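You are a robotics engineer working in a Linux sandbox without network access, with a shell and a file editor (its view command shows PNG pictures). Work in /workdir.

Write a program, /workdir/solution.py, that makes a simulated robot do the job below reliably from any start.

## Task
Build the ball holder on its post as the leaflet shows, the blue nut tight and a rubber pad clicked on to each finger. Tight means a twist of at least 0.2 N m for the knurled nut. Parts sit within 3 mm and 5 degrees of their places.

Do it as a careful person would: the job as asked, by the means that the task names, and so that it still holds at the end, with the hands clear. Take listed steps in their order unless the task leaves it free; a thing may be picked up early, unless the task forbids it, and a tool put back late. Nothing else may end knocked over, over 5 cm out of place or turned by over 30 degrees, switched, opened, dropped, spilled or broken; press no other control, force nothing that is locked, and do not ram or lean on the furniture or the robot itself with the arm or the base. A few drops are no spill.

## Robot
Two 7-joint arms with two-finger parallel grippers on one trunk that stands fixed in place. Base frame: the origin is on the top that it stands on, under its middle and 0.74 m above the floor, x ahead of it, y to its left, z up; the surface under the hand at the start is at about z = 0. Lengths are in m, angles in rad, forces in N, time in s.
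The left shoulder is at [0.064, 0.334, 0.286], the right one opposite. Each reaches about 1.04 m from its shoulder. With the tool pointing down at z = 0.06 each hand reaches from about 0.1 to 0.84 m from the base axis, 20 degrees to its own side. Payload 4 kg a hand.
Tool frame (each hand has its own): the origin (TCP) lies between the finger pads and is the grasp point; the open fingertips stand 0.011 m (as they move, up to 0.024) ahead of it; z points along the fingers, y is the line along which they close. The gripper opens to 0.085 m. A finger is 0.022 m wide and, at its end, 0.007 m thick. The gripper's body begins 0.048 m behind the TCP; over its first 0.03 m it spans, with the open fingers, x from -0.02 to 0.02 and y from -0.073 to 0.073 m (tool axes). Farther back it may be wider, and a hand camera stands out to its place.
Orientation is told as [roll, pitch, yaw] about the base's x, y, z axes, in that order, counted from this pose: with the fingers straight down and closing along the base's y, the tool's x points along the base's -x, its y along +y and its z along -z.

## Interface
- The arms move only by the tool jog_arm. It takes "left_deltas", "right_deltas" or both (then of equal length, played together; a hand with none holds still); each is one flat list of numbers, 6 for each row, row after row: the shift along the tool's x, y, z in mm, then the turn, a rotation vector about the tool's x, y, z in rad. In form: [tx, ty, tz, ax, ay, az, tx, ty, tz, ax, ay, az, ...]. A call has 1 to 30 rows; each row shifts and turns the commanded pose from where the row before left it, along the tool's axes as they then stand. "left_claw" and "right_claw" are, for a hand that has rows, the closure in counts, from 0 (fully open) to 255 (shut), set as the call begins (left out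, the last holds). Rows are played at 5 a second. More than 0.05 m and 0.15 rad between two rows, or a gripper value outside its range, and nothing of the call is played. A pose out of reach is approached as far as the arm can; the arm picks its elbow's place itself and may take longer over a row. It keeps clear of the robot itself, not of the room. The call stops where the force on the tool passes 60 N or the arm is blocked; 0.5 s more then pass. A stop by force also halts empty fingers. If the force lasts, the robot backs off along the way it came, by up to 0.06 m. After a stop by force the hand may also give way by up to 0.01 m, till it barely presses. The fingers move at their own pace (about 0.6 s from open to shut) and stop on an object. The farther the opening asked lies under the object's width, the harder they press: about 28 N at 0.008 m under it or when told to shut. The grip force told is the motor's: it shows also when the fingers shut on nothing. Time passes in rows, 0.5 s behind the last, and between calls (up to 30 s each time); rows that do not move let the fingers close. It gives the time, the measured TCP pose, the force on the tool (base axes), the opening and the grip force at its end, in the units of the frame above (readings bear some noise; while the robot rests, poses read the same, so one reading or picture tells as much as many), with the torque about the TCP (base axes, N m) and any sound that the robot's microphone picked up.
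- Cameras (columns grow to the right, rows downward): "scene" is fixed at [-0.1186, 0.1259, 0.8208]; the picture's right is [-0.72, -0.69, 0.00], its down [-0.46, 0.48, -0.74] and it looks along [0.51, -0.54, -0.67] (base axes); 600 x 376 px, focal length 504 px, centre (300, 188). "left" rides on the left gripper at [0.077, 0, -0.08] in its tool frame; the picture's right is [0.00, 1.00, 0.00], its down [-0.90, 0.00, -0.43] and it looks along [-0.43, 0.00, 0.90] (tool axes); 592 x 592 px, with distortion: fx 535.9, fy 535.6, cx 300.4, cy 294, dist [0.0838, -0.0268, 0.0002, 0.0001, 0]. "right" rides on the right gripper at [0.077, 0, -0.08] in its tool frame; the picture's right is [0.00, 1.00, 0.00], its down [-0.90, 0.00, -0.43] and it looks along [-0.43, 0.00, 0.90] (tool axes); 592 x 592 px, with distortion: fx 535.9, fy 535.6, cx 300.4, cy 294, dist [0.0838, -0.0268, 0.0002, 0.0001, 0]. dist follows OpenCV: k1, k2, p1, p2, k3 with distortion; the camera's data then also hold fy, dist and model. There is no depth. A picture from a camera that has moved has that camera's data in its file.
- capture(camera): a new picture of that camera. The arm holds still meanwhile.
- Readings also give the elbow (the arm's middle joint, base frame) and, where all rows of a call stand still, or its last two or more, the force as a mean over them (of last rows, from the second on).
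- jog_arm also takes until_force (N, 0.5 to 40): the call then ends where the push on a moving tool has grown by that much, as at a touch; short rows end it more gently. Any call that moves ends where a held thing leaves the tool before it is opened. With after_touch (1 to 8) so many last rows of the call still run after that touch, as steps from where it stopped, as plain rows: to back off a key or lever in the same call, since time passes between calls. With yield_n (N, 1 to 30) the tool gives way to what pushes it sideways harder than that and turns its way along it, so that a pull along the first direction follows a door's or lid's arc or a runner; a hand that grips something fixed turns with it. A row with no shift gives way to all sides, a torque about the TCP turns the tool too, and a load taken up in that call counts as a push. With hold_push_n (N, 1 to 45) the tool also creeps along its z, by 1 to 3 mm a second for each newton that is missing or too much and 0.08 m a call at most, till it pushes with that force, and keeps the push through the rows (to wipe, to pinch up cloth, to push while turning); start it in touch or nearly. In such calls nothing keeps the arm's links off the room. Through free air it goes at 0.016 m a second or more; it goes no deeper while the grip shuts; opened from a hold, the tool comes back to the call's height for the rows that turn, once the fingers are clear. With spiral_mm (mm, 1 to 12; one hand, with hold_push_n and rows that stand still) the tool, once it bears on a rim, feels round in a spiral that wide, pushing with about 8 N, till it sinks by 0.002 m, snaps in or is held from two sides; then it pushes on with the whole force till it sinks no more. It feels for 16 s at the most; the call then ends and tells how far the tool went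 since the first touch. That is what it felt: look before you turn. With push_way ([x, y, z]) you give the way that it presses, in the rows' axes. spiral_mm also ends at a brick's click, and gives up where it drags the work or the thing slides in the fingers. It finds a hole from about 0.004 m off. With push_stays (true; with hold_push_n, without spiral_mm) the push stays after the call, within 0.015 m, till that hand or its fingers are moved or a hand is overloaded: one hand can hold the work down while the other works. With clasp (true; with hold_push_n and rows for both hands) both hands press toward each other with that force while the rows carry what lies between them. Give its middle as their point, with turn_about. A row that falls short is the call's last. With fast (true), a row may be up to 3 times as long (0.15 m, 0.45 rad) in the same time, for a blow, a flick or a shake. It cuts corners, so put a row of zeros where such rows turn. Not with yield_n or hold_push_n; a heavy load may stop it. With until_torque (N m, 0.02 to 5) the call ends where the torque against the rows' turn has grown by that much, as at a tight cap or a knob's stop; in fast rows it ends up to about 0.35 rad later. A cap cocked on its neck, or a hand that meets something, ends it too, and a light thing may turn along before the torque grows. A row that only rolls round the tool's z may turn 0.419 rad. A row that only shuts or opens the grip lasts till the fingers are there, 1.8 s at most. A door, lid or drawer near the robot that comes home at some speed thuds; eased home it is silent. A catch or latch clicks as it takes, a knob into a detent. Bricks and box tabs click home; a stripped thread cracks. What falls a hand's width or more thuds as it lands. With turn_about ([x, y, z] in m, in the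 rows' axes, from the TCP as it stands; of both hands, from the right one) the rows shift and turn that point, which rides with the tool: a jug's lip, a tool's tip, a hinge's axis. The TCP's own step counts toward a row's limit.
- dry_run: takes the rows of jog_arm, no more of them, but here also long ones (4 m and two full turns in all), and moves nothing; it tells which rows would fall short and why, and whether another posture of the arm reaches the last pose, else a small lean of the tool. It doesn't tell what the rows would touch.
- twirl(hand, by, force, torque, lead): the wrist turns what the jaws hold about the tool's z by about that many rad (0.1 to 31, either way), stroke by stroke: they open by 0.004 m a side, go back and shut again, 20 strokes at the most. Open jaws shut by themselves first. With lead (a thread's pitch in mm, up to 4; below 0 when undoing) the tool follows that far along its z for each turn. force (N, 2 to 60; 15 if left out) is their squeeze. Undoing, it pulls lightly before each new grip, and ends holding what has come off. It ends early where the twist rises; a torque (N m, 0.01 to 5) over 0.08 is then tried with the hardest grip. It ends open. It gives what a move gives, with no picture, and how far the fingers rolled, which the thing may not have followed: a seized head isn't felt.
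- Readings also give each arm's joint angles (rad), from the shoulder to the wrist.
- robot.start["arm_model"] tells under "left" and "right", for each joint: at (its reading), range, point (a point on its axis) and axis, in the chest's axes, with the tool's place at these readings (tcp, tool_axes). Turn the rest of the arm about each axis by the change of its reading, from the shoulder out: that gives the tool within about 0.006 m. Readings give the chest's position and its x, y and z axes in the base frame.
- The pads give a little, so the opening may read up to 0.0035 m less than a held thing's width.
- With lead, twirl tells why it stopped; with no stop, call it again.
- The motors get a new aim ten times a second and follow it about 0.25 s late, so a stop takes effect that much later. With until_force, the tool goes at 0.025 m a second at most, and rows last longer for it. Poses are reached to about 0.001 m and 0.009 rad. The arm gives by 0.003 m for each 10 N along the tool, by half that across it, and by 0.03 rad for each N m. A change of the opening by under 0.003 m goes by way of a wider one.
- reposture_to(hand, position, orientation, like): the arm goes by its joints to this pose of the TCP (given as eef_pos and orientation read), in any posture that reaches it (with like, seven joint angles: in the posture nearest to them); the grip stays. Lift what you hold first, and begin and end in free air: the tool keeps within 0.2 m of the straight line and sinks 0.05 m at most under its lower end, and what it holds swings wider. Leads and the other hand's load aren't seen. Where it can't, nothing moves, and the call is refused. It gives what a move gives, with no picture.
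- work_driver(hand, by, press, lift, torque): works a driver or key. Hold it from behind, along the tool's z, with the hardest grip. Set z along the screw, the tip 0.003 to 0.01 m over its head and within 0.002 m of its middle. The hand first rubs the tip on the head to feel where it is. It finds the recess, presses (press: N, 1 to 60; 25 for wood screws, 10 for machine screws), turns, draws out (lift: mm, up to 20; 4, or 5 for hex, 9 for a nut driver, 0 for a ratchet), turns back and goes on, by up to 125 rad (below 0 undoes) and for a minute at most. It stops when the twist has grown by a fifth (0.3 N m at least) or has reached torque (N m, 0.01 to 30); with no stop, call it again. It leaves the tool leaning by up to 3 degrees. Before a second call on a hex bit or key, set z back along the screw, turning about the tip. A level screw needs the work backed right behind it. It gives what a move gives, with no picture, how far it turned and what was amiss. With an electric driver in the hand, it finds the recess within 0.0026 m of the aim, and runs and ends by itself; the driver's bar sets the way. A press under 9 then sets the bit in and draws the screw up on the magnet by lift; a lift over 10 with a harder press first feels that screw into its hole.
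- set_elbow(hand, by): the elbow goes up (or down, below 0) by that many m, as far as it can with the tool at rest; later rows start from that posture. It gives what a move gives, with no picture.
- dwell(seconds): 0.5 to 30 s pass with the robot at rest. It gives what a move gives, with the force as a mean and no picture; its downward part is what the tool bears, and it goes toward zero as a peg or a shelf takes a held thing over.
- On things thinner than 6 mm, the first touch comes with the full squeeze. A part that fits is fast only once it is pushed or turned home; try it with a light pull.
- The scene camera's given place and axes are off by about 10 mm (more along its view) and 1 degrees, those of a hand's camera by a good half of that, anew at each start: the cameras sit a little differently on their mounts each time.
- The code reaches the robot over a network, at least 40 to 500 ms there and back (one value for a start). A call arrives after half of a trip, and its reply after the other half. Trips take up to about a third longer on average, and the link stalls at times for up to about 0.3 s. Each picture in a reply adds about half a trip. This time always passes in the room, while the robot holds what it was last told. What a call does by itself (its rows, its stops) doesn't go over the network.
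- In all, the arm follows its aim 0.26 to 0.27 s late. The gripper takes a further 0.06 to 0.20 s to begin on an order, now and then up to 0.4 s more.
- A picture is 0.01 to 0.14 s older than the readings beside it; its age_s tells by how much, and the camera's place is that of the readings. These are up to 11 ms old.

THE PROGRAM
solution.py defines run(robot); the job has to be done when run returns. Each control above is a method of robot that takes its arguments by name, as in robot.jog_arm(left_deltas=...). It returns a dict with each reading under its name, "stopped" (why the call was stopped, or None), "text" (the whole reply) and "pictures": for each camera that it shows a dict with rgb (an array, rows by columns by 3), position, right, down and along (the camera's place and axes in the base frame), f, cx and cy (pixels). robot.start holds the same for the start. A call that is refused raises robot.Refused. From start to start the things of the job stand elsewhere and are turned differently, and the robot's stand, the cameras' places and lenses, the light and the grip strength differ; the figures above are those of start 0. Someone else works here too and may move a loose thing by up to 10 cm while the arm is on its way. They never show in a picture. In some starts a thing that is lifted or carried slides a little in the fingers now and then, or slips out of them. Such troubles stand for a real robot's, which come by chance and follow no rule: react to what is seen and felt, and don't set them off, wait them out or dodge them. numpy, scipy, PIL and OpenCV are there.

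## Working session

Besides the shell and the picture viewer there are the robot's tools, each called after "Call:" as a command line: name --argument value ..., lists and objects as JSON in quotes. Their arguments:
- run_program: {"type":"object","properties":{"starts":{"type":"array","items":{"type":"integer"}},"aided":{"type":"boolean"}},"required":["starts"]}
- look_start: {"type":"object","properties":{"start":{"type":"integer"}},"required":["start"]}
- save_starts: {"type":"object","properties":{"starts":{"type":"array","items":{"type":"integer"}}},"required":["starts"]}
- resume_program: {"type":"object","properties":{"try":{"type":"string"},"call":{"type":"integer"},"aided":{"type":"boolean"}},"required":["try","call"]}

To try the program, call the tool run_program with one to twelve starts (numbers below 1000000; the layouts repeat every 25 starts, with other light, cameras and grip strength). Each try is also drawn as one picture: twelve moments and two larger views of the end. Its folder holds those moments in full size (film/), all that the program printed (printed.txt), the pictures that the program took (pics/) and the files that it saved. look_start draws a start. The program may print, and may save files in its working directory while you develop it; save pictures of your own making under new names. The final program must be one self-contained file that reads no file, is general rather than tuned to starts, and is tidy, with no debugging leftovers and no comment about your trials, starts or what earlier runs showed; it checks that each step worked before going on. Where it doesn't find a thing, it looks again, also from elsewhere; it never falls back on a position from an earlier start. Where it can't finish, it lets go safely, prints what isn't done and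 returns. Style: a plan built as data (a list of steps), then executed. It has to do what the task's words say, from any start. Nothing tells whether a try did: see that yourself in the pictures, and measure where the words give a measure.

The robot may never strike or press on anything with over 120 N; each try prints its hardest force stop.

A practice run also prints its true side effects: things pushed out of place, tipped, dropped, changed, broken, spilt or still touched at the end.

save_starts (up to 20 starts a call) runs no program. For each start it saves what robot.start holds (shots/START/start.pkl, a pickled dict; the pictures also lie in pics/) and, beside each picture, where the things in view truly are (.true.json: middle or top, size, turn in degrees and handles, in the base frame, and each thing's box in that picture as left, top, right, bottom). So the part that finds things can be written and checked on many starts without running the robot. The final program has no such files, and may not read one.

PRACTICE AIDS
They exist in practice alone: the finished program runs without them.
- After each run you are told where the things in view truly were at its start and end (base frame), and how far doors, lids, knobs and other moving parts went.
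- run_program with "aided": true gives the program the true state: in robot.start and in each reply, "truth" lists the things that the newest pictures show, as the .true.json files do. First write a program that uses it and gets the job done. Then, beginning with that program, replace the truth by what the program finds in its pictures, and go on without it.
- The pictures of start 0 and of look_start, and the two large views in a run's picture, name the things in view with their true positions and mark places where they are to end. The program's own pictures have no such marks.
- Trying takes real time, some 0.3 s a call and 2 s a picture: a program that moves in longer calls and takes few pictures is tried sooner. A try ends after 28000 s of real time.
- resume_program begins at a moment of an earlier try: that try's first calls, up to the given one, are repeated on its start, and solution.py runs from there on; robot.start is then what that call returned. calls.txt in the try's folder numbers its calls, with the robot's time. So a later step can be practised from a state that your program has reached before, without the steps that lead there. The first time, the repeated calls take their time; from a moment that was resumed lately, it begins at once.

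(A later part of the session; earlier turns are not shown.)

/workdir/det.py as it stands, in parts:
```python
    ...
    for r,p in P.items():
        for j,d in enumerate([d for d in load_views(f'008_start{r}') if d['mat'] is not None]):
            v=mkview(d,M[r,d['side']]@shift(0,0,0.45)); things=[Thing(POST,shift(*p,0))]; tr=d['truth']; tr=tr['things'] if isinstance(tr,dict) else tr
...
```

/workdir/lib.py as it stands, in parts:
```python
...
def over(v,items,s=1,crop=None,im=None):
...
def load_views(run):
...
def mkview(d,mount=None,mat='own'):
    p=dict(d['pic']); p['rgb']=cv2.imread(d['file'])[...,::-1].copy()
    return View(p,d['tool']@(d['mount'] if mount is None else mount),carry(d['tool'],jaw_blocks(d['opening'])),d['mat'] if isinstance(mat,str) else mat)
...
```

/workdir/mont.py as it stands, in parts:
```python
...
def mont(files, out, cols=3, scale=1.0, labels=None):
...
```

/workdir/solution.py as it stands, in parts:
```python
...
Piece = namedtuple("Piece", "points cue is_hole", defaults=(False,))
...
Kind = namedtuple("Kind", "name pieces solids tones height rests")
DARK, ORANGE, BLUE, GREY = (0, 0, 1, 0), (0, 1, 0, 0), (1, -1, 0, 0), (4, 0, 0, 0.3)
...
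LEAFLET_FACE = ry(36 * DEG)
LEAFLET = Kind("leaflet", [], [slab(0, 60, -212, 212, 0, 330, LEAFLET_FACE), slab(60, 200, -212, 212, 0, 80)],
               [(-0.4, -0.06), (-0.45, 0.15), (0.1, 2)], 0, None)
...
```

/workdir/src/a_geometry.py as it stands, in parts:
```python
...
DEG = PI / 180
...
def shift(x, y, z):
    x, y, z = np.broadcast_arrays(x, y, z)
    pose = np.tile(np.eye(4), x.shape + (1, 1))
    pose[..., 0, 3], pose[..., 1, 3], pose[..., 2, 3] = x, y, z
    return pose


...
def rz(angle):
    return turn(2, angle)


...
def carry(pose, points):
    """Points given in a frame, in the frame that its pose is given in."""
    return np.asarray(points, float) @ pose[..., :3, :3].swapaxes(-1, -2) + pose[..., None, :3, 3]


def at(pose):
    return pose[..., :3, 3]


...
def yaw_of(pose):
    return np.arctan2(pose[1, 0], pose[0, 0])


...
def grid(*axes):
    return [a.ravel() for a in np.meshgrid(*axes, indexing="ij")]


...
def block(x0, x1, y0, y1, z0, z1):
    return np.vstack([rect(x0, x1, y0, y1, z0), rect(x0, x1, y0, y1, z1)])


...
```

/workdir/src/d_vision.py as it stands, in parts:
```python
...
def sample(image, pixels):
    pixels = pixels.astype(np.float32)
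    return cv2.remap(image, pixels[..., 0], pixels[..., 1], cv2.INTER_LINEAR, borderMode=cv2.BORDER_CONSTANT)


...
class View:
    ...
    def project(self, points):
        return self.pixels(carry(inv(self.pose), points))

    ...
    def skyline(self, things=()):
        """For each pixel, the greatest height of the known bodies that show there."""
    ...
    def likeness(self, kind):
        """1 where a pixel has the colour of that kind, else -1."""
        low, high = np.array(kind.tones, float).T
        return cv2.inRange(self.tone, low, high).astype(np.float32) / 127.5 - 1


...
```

View /workdir/start0/pics/000_scene.png

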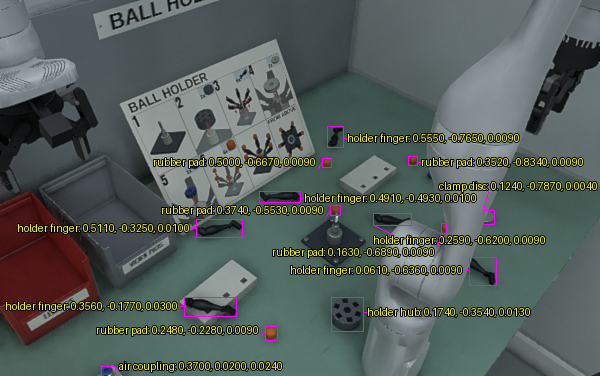

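```bash
cd /workdir && ls view pics runs runs/008_start5 runs/005_start1 runs/005_start1/pics shots/5 shots/5/pics; cat mont.py; python3 -c "
import json;d=json.load(open('shots/5/pics/000_scene.true.json'));d=d['things'] if isinstance(d,dict) else d
for t in d: print(t)"; cat runs/008_start5/log.txt
```

```text
pics:

runs:
002_start1
004_start1
005_start1
006_start1
006_start15
006_start18
006_start2
006_start4
006_start5
007_start0
007_start16
007_start2
007_start20
007_start21
007_start3
007_start5
007_start7
008_start0
008_start20
008_start21
008_start5
008_start7
008_start8

runs/005_start1:
calls.txt
film
film.png
log.pkl
pics
printed.txt
solution.py

runs/005_start1/pics:
000_left.json
000_left.png
000_right.json
000_right.png
000_scene.json
000_scene.png
007_right.json
007_right.png
010_right.json
010_right.png
014_right.json
014_right.png
017_right.json
017_right.png
021_right.json
021_right.png
024_right.json
024_right.png
028_right.json
028_right.png
031_right.json
031_right.png
035_right.json
035_right.png
038_right.json
038_right.png
042_right.json
042_right.png
046_right.json
046_right.png
049_right.json
049_right.png
053_right.json
053_right.png
056_right.json
056_right.png
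061_right.json
061_right.png
065_right.json
065_right.png
068_right.json
068_right.png
072_right.json
072_right.png
076_right.json
076_right.png
081_right.json
081_right.png
085_right.json
085_right.png
088_right.json
088_right.png
092_right.json
092_right.png
096_right.json
096_right.png
099_right.json
099_right.png
103_right.json
103_right.png
106_right.json
106_right.png
110_right.json
110_right.png

runs/008_start5:
calls.txt
film
film.png
log.txt
pics
printed.txt
solution.py
trace.txt
views.pkl

shots/5:
pics
start.pkl

shots/5/pics:
000_left.json
000_left.png
000_left.true.json
000_right.json
000_right.png
000_right.true.json
000_scene.json
000_scene.png
000_scene.true.json

view:
a.png
b.png
import sys, cv2, numpy as np
def mont(files, out, cols=3, scale=1.0, labels=None):
    ims=[cv2.imread(f) if isinstance(f,str) else f for f in files]
    ims=[cv2.resize(i,None,fx=scale,fy=scale,interpolation=cv2.INTER_AREA if scale<1 else cv2.INTER_CUBIC) for i in ims]
    h=max(i.shape[0] for i in ims); w=max(i.shape[1] for i in ims)
    rows=(len(ims)+cols-1)//cols
    M=np.zeros((rows*h,cols*w,3),np.uint8)
    for k,i in enumerate(ims):
        i=i.copy()
        lab=labels[k] if labels else (files[k].split('/')[-1] if isinstance(files[k],str) else str(k))
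        cv2.putText(i,str(lab),(3,14),cv2.FONT_HERSHEY_SIMPLEX,0.5,(0,255,255),1)
        M[k//cols*h:k//cols*h+i.shape[0],k%cols*w:k%cols*w+i.shape[1]]=i
    cv2.imwrite(out,M)
if __name__=='__main__':
    mont(sys.argv[4:],sys.argv[1],int(sys.argv[2]),float(sys.argv[3]))
{'name': 'holder hub', 'centre': [0.083, 0.098, 0.013], 'size': [0.058, 0.058, 0.026], 'yaw': -97.0, 'tilt': 0, 'foot_top_z': [0.0, 0.026], 'box': [306, 294, 332, 323]}
{'name': 'holder finger', 'centre': [0.451, 0.044, 0.009], 'size': [0.073, 0.021, 0.073], 'yaw': 64.0, 'tilt': 90, 'foot_top_z': [-0.005, 0.024], 'box': [204, 199, 238, 215]}
{'name': 'holder finger', 'centre': [0.254, 0.041, 0.012], 'size': [0.073, 0.021, 0.073], 'yaw': 168.0, 'tilt': 90, 'foot_top_z': [-0.003, 0.027], 'box': [272, 229, 283, 266]}
{'name': 'holder finger', 'centre': [0.185, 0.133, 0.01], 'size': [0.073, 0.021, 0.073], 'yaw': 113.0, 'tilt': 101, 'foot_top_z': [-0.014, 0.033], 'box': [254, 279, 294, 305]}
{'name': 'holder finger', 'centre': [0.341, -0.345, 0.009], 'size': [0.073, 0.021, 0.073], 'yaw': 139.0, 'tilt': 90, 'foot_top_z': [-0.005, 0.024], 'box': [333, 134, 353, 154]}
{'name': 'holder finger', 'centre': [0.22, -0.031, 0.009], 'size': [0.073, 0.021, 0.073], 'yaw': 165.0, 'tilt': 90, 'foot_top_z': [-0.005, 0.024], 'box': [301, 220, 313, 253]}
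{'name': 'holder finger', 'centre': [0.516, -0.337, 0.009], 'size': [0.073, 0.021, 0.073], 'yaw': -157.0, 'tilt': 90, 'foot_top_z': [-0.005, 0.024], 'box': [286, 109, 306, 129]}
{'name': 'clamp disc', 'centre': [0.113, -0.032, 0.004], 'size': [0.044, 0.044, 0.008], 'yaw': -64.0, 'tilt': 0, 'foot_top_z': [0.0, 0.008], 'box': [333, 253, 352, 272]}
{'name': 'knurled nut', 'centre': [0.421, 0.073, 0.008], 'size': [0.027, 0.027, 0.015], 'yaw': 73.0, 'tilt': 0, 'foot_top_z': [0.0, 0.015], 'box': [215, 214, 226, 225]}
{'name': 'rubber pad', 'centre': [0.252, 0.226, 0.009], 'size': [0.021, 0.021, 0.017], 'yaw': 23.0, 'tilt': 0, 'foot_top_z': [0.0, 0.017], 'box': [223, 300, 229, 310]}
{'name': 'rubber pad', 'centre': [0.277, 0.13, 0.009], 'size': [0.021, 0.021, 0.017], 'yaw': -156.0, 'tilt': 0, 'foot_top_z': [0.0, 0.017], 'box': [241, 264, 250, 274]}
{'name': 'rubber pad', 'centre': [0.466, -0.082, 0.009], 'size': [0.021, 0.021, 0.017], 'yaw': 68.0, 'tilt': 0, 'foot_top_z': [0.0, 0.017], 'box': [247, 172, 254, 180]}
{'name': 'rubber pad', 'centre': [0.379, -0.076, 0.009], 'size': [0.021, 0.021, 0.017], 'yaw': -78.0, 'tilt': 0, 'foot_top_z': [0.0, 0.017], 'box': [268, 189, 276, 198]}
{'name': 'rubber pad', 'centre': [0.212, -0.111, 0.009], 'size': [0.021, 0.021, 0.017], 'yaw': 29.0, 'tilt': 0, 'foot_top_z': [0.0, 0.017], 'box': [325, 214, 333, 223]}
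{'name': 'finger stand', 'centre': [0.39, -0.195, 0.011], 'size': [0.136, 0.07, 0.022], 'yaw': -90.0, 'tilt': 0, 'foot_top_z': [0.0, 0.022], 'box': [272, 143, 322, 188]}
{'name': 'finger stand', 'centre': [0.39, 0.235, 0.011], 'size': [0.136, 0.07, 0.022], 'yaw': -90.0, 'tilt': 0, 'foot_top_z': [0.0, 0.022]}
[2 3] post [310.74  12.45   0.  ] 0.76
[6 7] calib right 330 [ 0.42  0.69 -0.48  1.32 -0.03  1.5   2.3 ] ([316.8   18.15   8.51], 0.81)
[9 10] calib right 310 [ 0.35  0.79 -0.47  1.18 -0.1   1.38  1.93] ([315.89  17.57  11.37], 0.88)
[12 14] calib right 190 [ 0.44  0.62 -0.05  2.03 -0.83  0.67  1.75] ([318.2  19.1  11.4], 0.82)
[15 20] calib right 310 [ 0.79  0.1  -0.01  2.13 -0.45  0.7   0.52] ([316.2   19.11   9.15], 0.83)
[18 23] calib right 220 [ 0.69  0.52  0.01  1.92 -0.39  0.69  0.08] ([316.93  18.85   8.66], 0.63)
[23 32] calib right 180 [ 1.01  0.75 -0.47  1.84 -2.24 -1.02  0.57] ([314.25  19.86  11.35], 0.80)
[23 32] calibrated right [-2.03 -0.08 11.22  4.65 10.75  2.65 -1.63  1.48 -4.88] [-0.22 -0.16 -0.05] 0.77
[23 32] post [315.17  19.64   0.  ] -0.09
[29 47] calib left 330 [ 0.21  0.51 -0.46  1.62 -0.2   1.25  2.07] ([312.46  24.82  -4.75], 0.78)
[32 50] calib left 310 [ 0.28  0.17 -0.    2.16 -0.52  0.99  2.14] ([310.7   22.66  -1.64], 0.93)
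[35 53] calib left 190 [ 0.4   0.59  0.02  2.1  -0.87  0.7   1.88] ([310.07  19.74  -1.28], 0.78)
[38 57] calib left 310 [ 0.38  0.04  0.03  2.32 -0.61  0.51  1.19] ([310.01  16.8   -4.83], 0.84)
[41 63] calib left 220 [ 1.37  0.63  0.84  1.87 -0.61  0.96 -0.23] ([313.6   15.13  -2.65], 0.56)
[45 73] calib left 180 [ 1.23  0.75  0.03  1.7   0.38  1.02 -2.5 ] ([319.15  17.67  -2.48], 0.74)
[45 73] calibrated left [-4.16  0.64 -2.47  2.81 -2.22 -2.09 -0.09  0.22  0.55] [-0.22 -0.07  0.21] 0.72
[45 73] post [315.08  19.85   0.  ] -0.06
[48 77] survey left [185.4  299.89 449.85] [ 0.94 -0.16 -0.04  1.99  0.24  1.68 -2.57]
[51 80] survey left [445.11 299.77 449.79] [ 0.49  0.31  0.03  1.47  0.39  1.57 -2.07]
[54 84] survey left [444.19  19.98 450.23] [ 1.02  0.38  0.    1.38  0.46  1.39 -1.63]
[58 90] survey left [185.62  20.16 449.7 ] [ 1.65 -0.18 -0.    2.    0.43  1.15 -1.28]
[62 96] survey left [ 184.64 -260.17  449.79] [ 1.19  0.37 -0.44  1.42  0.43  1.02 -0.68]
[65 99] survey left [ 445.57 -260.14  449.95] [ 1.13  0.63  0.    0.95  0.26  1.2  -0.66]
```

```bash
cd /workdir && python3 mont.py view/a.png 6 0.36 runs/005_start1/pics/*_right.png; ls runs/002_start1/pics runs/004_start1/pics | grep png; cat off.py | head -120
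```

```text
000_left.png
000_right.png
000_scene.png
000_left.png
000_right.png
000_scene.png
004_right.png
006_right.png
008_right.png
011_right.png
013_right.png
015_right.png
017_right.png
020_right.png
022_right.png
"""offline shape / calibration fitting"""
import numpy as np, cv2, pickle
from scipy.spatial.transform import Rotation as Rot
from scipy.optimize import least_squares
from scipy.ndimage import map_coordinates, gaussian_filter1d
def rot(v): return Rot.from_rotvec(v).as_matrix()
def Rz(a): return rot([0,0,a])
class V:
    def __init__(s,pic):
        s.pic=pic; s.rgb=pic['rgb']; s.im=s.rgb.astype(np.float32)
        R=np.array([pic['right'],pic['down'],pic['along']]).T; u,_,vt=np.linalg.svd(R); s.R=u@vt; s.c=np.array(pic['position'])*1000
    def cam(s,he): return s.R@rot(he[3:6]/1000), s.c+s.R@he[:3]
    def proj(s,X,he):
        R,c=s.cam(he); q=(X-c)@R; x=q[:,0]/q[:,2]; y=q[:,1]/q[:,2]; k=np.array(s.pic['dist'],float); r2=x*x+y*y
        f=1; 
        if len(he)>6: f=1+he[6]/1000
        if len(he)>9: k[0]+=he[9]/1000
        g=1+k[0]*r2+k[1]*r2*r2
        u=np.c_[s.pic['f']*f*(x*g+2*k[2]*x*y+k[3]*(r2+2*x*x))+s.pic['cx'], s.pic['fy']*f*(y*g+k[2]*(r2+2*y*y)+2*k[3]*x*y)+s.pic['cy']]
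        if len(he)>8: u=u+he[7:9]
        return u
    def onplane(s,uv,z,he):
        p=s.pic; K=np.array([[p['f'],0,p['cx']],[0,p['fy'],p['cy']],[0,0,1]])
        n=cv2.undistortPoints(np.array(uv,float).reshape(-1,1,2),K,np.array(p['dist'])).reshape(-1,2)
        R,c=s.cam(he); d=np.c_[n,np.ones(len(n))]@R.T
        return c+d*((z-c[2])/d[:,2])[:,None]
def ring(r,z,n=48,c=(0,0),a0=0):
    a=a0+np.arange(n)*2*np.pi/n; return np.c_[c[0]+r*np.cos(a),c[1]+r*np.sin(a),np.full(n,z)]
def rect(x0,x1,y0,y1,z): return np.array([[x0,y0,z],[x1,y0,z],[x1,y1,z],[x0,y1,z]],float)
def box(x0,x1,y0,y1,z0,z1): return np.vstack([rect(x0,x1,y0,y1,z0),rect(x0,x1,y0,y1,z1)])
def lathe(prof,c=(0,0),n=48): return np.vstack([ring(r,z,n,c) for r,z in prof])
def samples(parts,uv,step=3):
    """parts: list of (kind,verts,pol); kind 'solid'(union silhouette) / 'loop' / 'hide' / 'hull'"""
    o=np.cumsum([0]+[len(p[1]) for p in parts]); hulls={}
    for k,p in enumerate(parts):
        u=uv[o[k]:o[k+1]].astype(np.float32)
        idx=np.arange(len(u)) if p[0]=='loop' else cv2.convexHull(u,returnPoints=False).ravel()
        w=u[idx]; A=np.sum(w[:,0]*np.roll(w[:,1],-1)-w[:,1]*np.roll(w[:,0],-1))
        hulls[k]=(idx if A>0 else idx[::-1])+o[k]
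    out=[]
    for k,p in enumerate(parts):
        if p[0]=='hide': continue
        a=hulls[k]; b=np.roll(a,-1); d=uv[b]-uv[a]; L=np.linalg.norm(d,axis=1)+1e-9; cs=np.r_[0,np.cumsum(L)]
        for t in np.arange(step/2,cs[-1],step):
            j=np.searchsorted(cs,t)-1; w=(t-cs[j])/L[j]
            if L[j]>10 and min(w,1-w)*L[j]<2: continue
            n=np.array([d[j,1],-d[j,0]])/L[j]; q=uv[a[j]]+w*d[j]
            ok=True
            for k2,p2 in enumerate(parts):
                if k2!=k and (p2[0]=='hide' or (p2[0]=='solid' and p[0]=='solid')):
                    if cv2.pointPolygonTest(uv[hulls[k2]].astype(np.float32),tuple(map(float,q+n*1.5)),False)>=0: ok=False;break
            if ok: out.append((a[j],b[j],w,n[0],n[1],p[2],k))
    return np.array(out).reshape(-1,7)
def edges(v,q,n,pol,L,mode=None):
    t=np.arange(-L-2,L+2.01,0.5); P=q[:,None]+t[None,:,None]*n[:,None]; tang=np.c_[-n[:,1],n[:,0]][:,None]
    pr=0
    for o in(-1,0,1):
        Q=(P+o*tang).astype(np.float32); pr=pr+cv2.remap(v.im,Q[...,0],Q[...,1],cv2.INTER_LINEAR,borderMode=cv2.BORDER_REPLICATE)/3
    g=gaussian_filter1d(pr,1.4,axis=1,order=1)*2
    lum=g.mean(2); gr=g[...,1]-(g[...,0]+g[...,2])/2
    lg=gaussian_filter1d(np.log(pr.mean(2)+8),1.4,axis=1,order=1)*80
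    lum=np.where(pol[:,None]==1.02,lg,lum)
    s=np.where(pol[:,None]==0,np.linalg.norm(g,axis=2)/1.7,np.where(pol[:,None]==2,gr*3,lum*pol[:,None]))
    s2=s[:,4:-4]*np.exp(-0.5*(t[4:-4]/L)**2); j=s2.argmax(1)+4; i=np.arange(len(q))
    pk=(s[:,4:-4]>=s[:,3:-5])&(s[:,4:-4]>s[:,5:-3])&(s[:,4:-4]>0.35*s[:,4:-4].max(1,keepdims=True))
    jo=pk.shape[1]-1-pk[:,::-1].argmax(1)+4
    j=np.where((pol==1.01)&pk.any(1),jo,j)
    for _ in range(2): j=np.clip(j+np.argmax(np.c_[s[i,j-1],s[i,j],s[i,j+1]],1)-1,2,len(t)-3)
    a,b,c=s[i,j-1],s[i,j],s[i,j+1]; dd=np.clip(0.5*(a-c)/np.minimum(a-2*b+c,-1e-6),-1,1)
    ok=(b>1.2)&(b>=a)&(b>=c)&(q.min(1)>5)&(q.max(1)<586)
    ok&=~((q[:,1]>355)&((q[:,0]<150)|(q[:,0]>512)))
    return t[j]+0.5*dd,ok,b
def fit(views,model,P,free,Ls=(8,5,3,2,2),step=3,verbose=True,hekey='he',ret=False):
    """P: dict name->array/scalar ; model(P,i)->parts in world (mm)"""
    def pack(P): return np.concatenate([np.atleast_1d(P[k]).astype(float) for k in free])
    def unpack(x):
        Q=dict(P); o=0
        for k in free:
            n=np.size(P[k]); Q[k]=x[o:o+n].copy() if np.ndim(P[k]) else float(x[o]); o+=n
        return Q
    x=pack(P)
    for L in Ls:
        Q=unpack(x); obs=[]
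        for i,v in enumerate(views):
            parts=model(Q,i); X=np.vstack([p[1] for p in parts]); uv=v.proj(X,Q[hekey]); S=samples(parts,uv,step)
            a,b,w=S[:,0].astype(int),S[:,1].astype(int),S[:,2:3]; q=v.proj(X[a]*(1-w)+X[b]*w,Q[hekey]); n=S[:,3:5]
            d,ok,st=edges(v,q,n,S[:,5],L)
            obs.append((a[ok],b[ok],w[ok],n[ok],(q+n*d[:,None])[ok],S[ok,5],S[ok,6]))
        def res(x):
            Q=unpack(x); r=[]
            for i,(v,(a,b,w,n,e,pol,_)) in enumerate(zip(views,obs)):
                X=np.vstack([p[1] for p in model(Q,i)])
                r.append(np.sum((v.proj(X[a]*(1-w)+X[b]*w,Q[hekey])-e)*n,1)+Q.get('bias',0)*np.where(pol==2,0,pol))
            return np.concatenate(r)
        for it in range(2):
            r=res(x); J=np.array([(res(x+np.eye(len(x))[k]*0.01)-r)/0.01 for k in range(len(x))]).T
            dx=np.zeros(len(x))
            for _ in range(8):
                e=r+J@dx; W=1/(1+(e/(0.2*L))**2); H=(J*W[:,None]).T@J+1e-3*np.eye(len(x)); dx=-np.linalg.solve(H,(J*W[:,None]).T@r)
            x=x+dx
    r=res(x); Q=unpack(x); sd=np.sqrt(np.diag(np.linalg.inv(H)))*0.3
    if verbose:
        o=np.cumsum([0]+[len(ob[0]) for ob in obs]); print('med res per view',[round(float(np.median(abs(r[o[i]:o[i+1]]))),2) if o[i+1]>o[i] else None for i in range(len(obs))])
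        k0=0
        for k in free:
            n=np.size(P[k]); print(k,np.round(Q[k],2),'+-',np.round(sd[k0:k0+n].max(),2),end='; '); k0+=n
        print()
    return (Q,obs) if ret else Q
def draw(v,parts,he,s=3,pad=15,g=0.6):
    X=np.vstack([p[1] for p in parts]); uv=v.proj(X,he); S=samples(parts,uv,2)
    q=uv[S[:,0].astype(int)]*(1-S[:,2:3])+uv[S[:,1].astype(int)]*S[:,2:3]
    x0,y0=np.clip(q.min(0)-pad,0,580).astype(int); x1,y1=np.clip(q.max(0)+pad,10,592).astype(int)
    im=cv2.resize((255*(v.rgb[y0:y1,x0:x1,::-1]/255.)**g).astype(np.uint8),None,fx=s,fy=s,interpolation=cv2.INTER_CUBIC)
    for p in q: cv2.circle(im,tuple(int(round(c)) for c in (p-[x0,y0]+0.5)*s-0.5),1,(0,0,255),-1)
    return im
```

View /workdir/view/a.png

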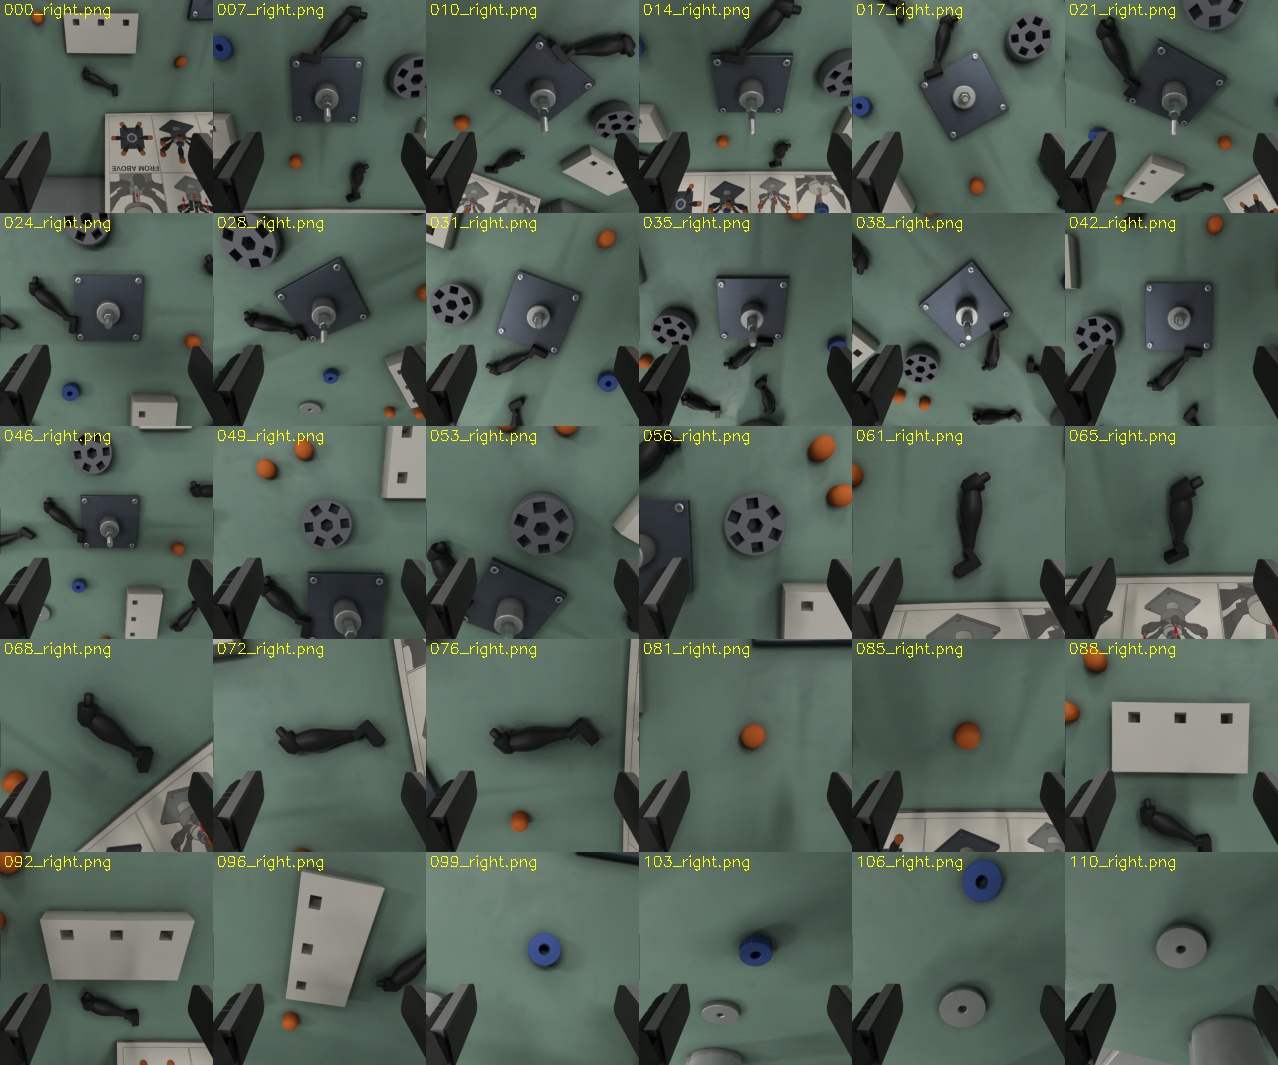

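```bash
cd /workdir && python3 mont.py view/a.png 3 0.7 runs/004_start1/pics/0[0-2][2-9]_right.png runs/004_start1/pics/011_right.png runs/004_start1/pics/020_right.png; python3 - <<'E'
import cv2,numpy as np
from mont import mont
ims=[]
for n in ('061','065','068','072','076'):
    im=cv2.imread(f'runs/005_start1/pics/{n}_right.png')[110:450,150:510]
    ims.append((255*(im/255.)**0.5).astype(np.uint8))
mont(ims,'view/b.png',3,1.3)
E
```

```text
(no output)
```

View /workdir/view/a.png

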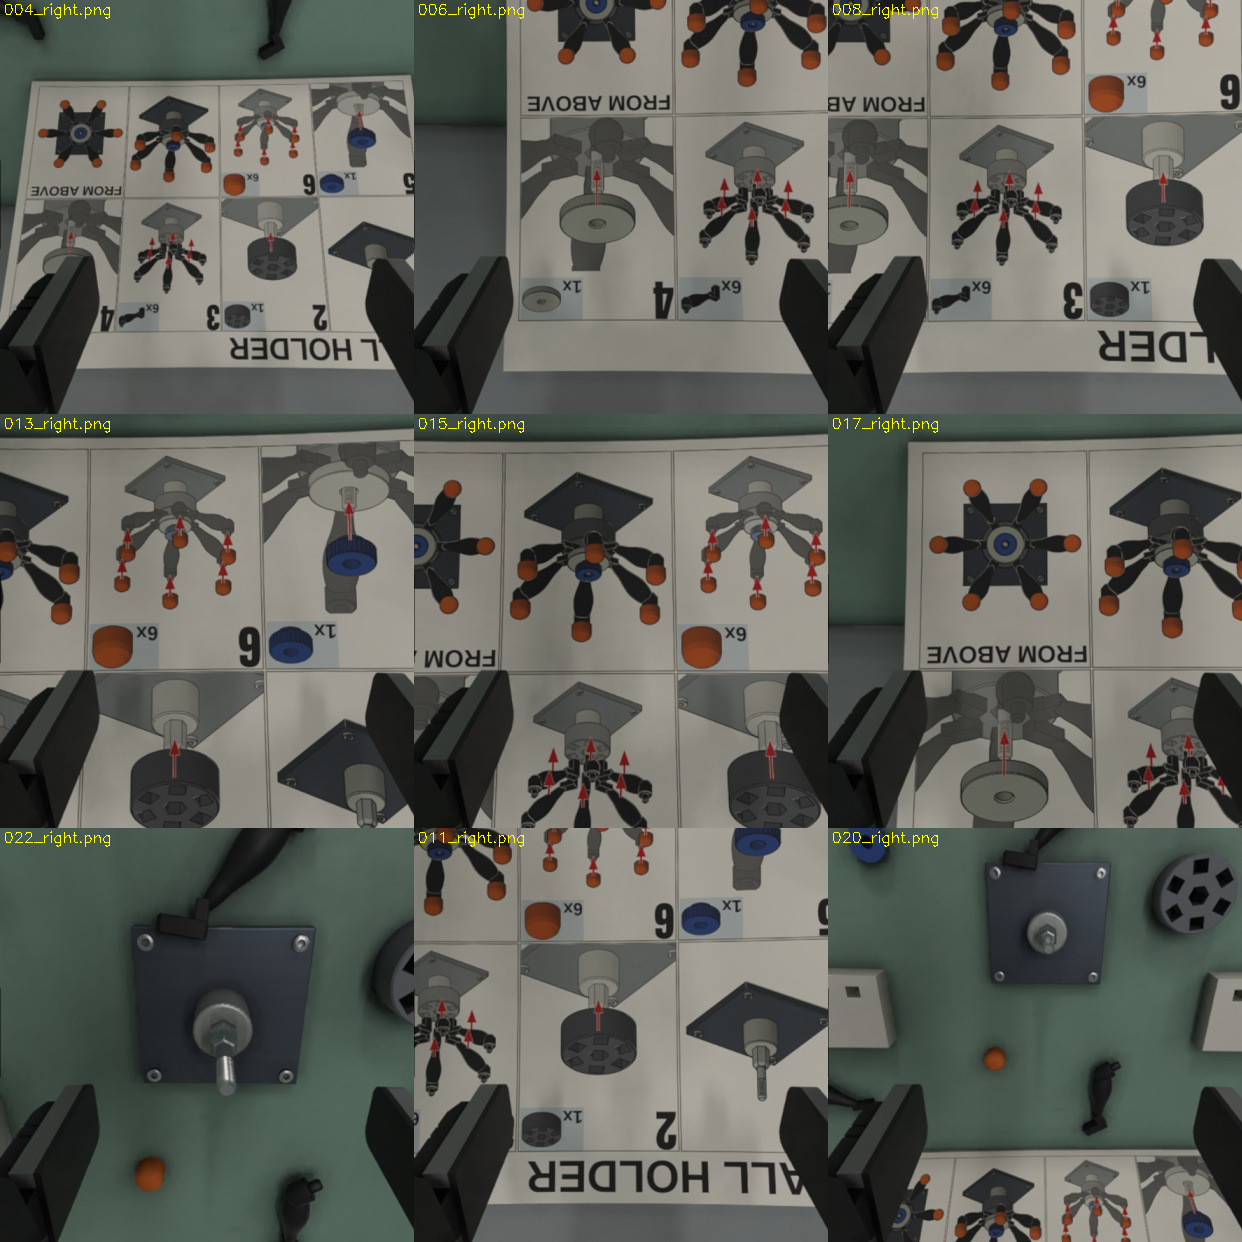

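View /workdir/view/b.png

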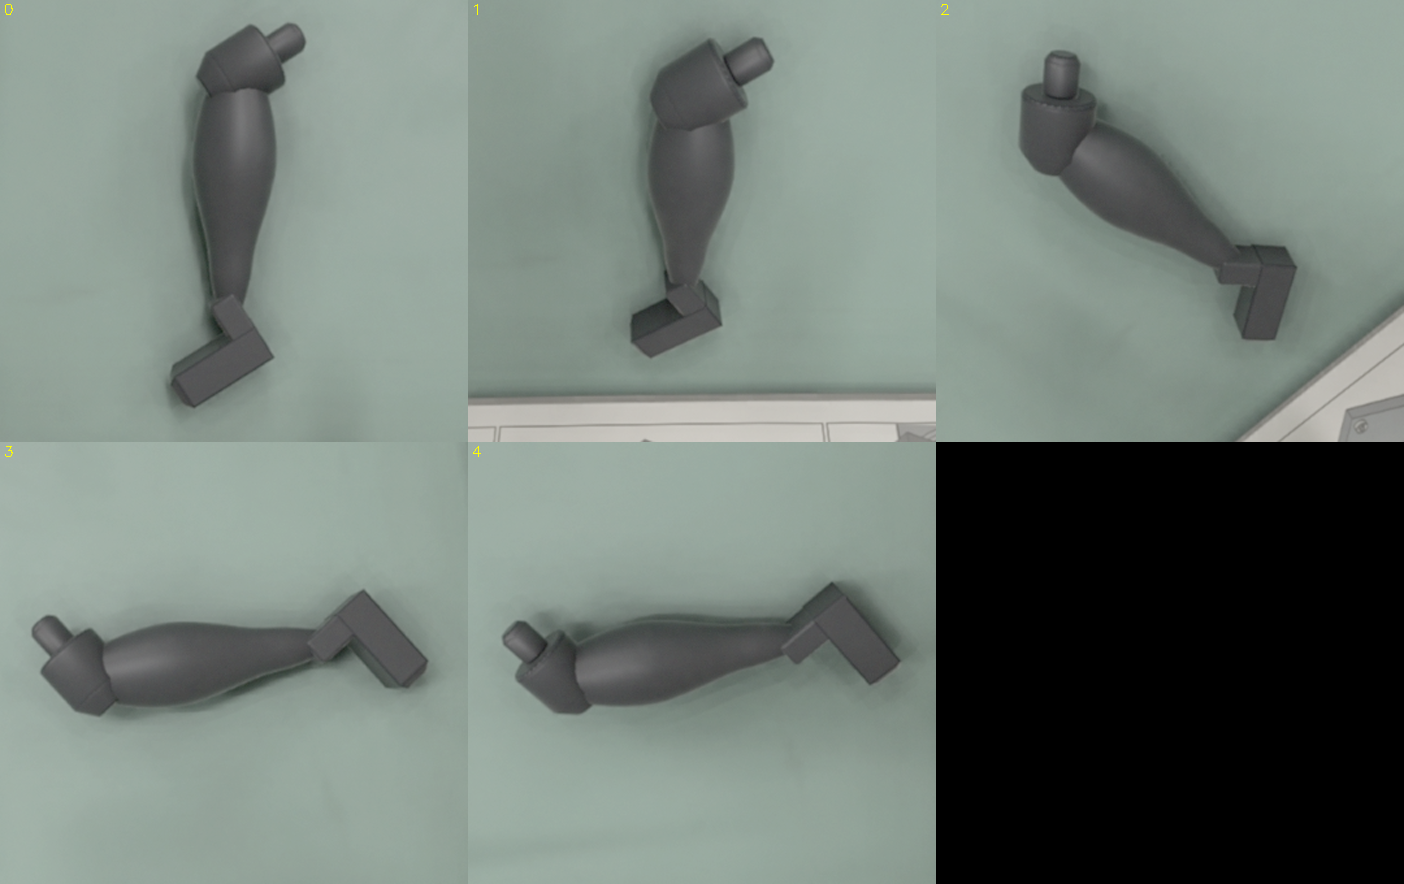

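```bash
cd /workdir && cat > t4.py <<'E'
from lib import *
P={0:(315,-480),5:(315,20),7:(265,-130),8:(315,-480),20:(315,20),21:(215,20)}; M=pickle.load(open('M8.pkl','rb'))
BOARD=Kind('leaflet',[Piece(carry(LEAFLET_FACE,block(0,3,-210,210,0,328)),GREY)],[],LEAFLET.tones,0,None)
ims=[]
for r,p in P.items():
    ds=[d for d in load_views(f'008_start{r}') if d['mat'] is not None]
    views=[mkview(d,M[r,d['side']]) for d in ds]
    t0=time.time()
    along=np.linspace(-200,200,17); up=np.linspace(10,150,8)
    def rim(out):
        foot=np.c_[np.full(17,-out),along,np.zeros(17)] if out>0 else carry(LEAFLET_FACE,np.c_[np.zeros(17),along,np.full(17,-out)])
        return np.vstack([foot]+[carry(LEAFLET_FACE,np.c_[np.zeros(8),np.full(8,s*(210+out)),up]) for s in(-1,1)])
    pts=np.vstack([rim(-7),rim(10)]); sg=np.repeat([1,-1],33)
    best=shift(p[0]+250,p[1],0)
    charts=[cv2.blur(v.likeness(LEAFLET)+1,(7,7))*(v.skyline()<0) for v in views]
    for sx,sy,sa in((80,180,0.35),(10,20,0.05)):
        x,y,a=grid(np.linspace(-sx,sx,17),np.linspace(-sy,sy,25),np.linspace(-sa,sa,15))
        poses=best@shift(x,y,0)@rz(a)
        sc=sum(sample(c,v.project(carry(poses,pts)))@sg for c,v in zip(charts,views))
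        best=poses[sc.argmax()]
    tr=[t for d in ds for t in (d['truth']['things'] if isinstance(d['truth'],dict) else d['truth']) if 'leaf' in t['name']]
    print(r,at(best)[:2]-p,yaw_of(best)/DEG,sc.max(),time.time()-t0,carry(best,[[96,0,132]]),tr and {k:tr[0][k] for k in('centre','size','yaw')})
    v=views[2]; ims.append(over(v,[(BOARD,best)]))
mont(ims,'view/a.png',3,0.7)
E
python3 t4.py
```

```text
0 [235.  15.] 0.0 70.87372463941574 0.6873660087585449 [[ 646. -465.  132.]] {'centre': [0.646, -0.468, 0.133], 'size': [0.42, 0.193, 0.265], 'yaw': -90.0}
5 [244.76 -10.26] 2.046277839752939 83.73417544364929 0.5430259704589844 [[655.7   13.17 132.  ]] {'centre': [0.655, 0.01, 0.133], 'size': [0.42, 0.193, 0.265], 'yaw': -89.0}
7 [243.17  -3.66] 1.6370222718023513 93.66697257012129 0.5426950454711914 [[ 604.14 -130.92  132.  ]] {'centre': [0.604, -0.133, 0.133], 'size': [0.42, 0.193, 0.265], 'yaw': -89.0}
8 [240.     1.67] -0.4092555679505881 70.39118285477161 0.5508201122283936 [[ 651.   -479.02  132.  ]] {'centre': [0.652, -0.481, 0.133], 'size': [0.42, 0.193, 0.265], 'yaw': -91.0}
20 [217.03 -72.08] 6.957344655159995 80.62974355369806 0.5570197105407715 [[627.32 -40.45 132.  ]] {'centre': [0.627, -0.041, 0.133], 'size': [0.42, 0.193, 0.265], 'yaw': -84.0}
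21 [242.5 -25. ] -0.4092555679505881 75.81166332960129 0.5488603115081787 [[553.5   -5.69 132.  ]] {'centre': [0.554, -0.007, 0.133], 'size': [0.42, 0.193, 0.265], 'yaw': -91.0}
```

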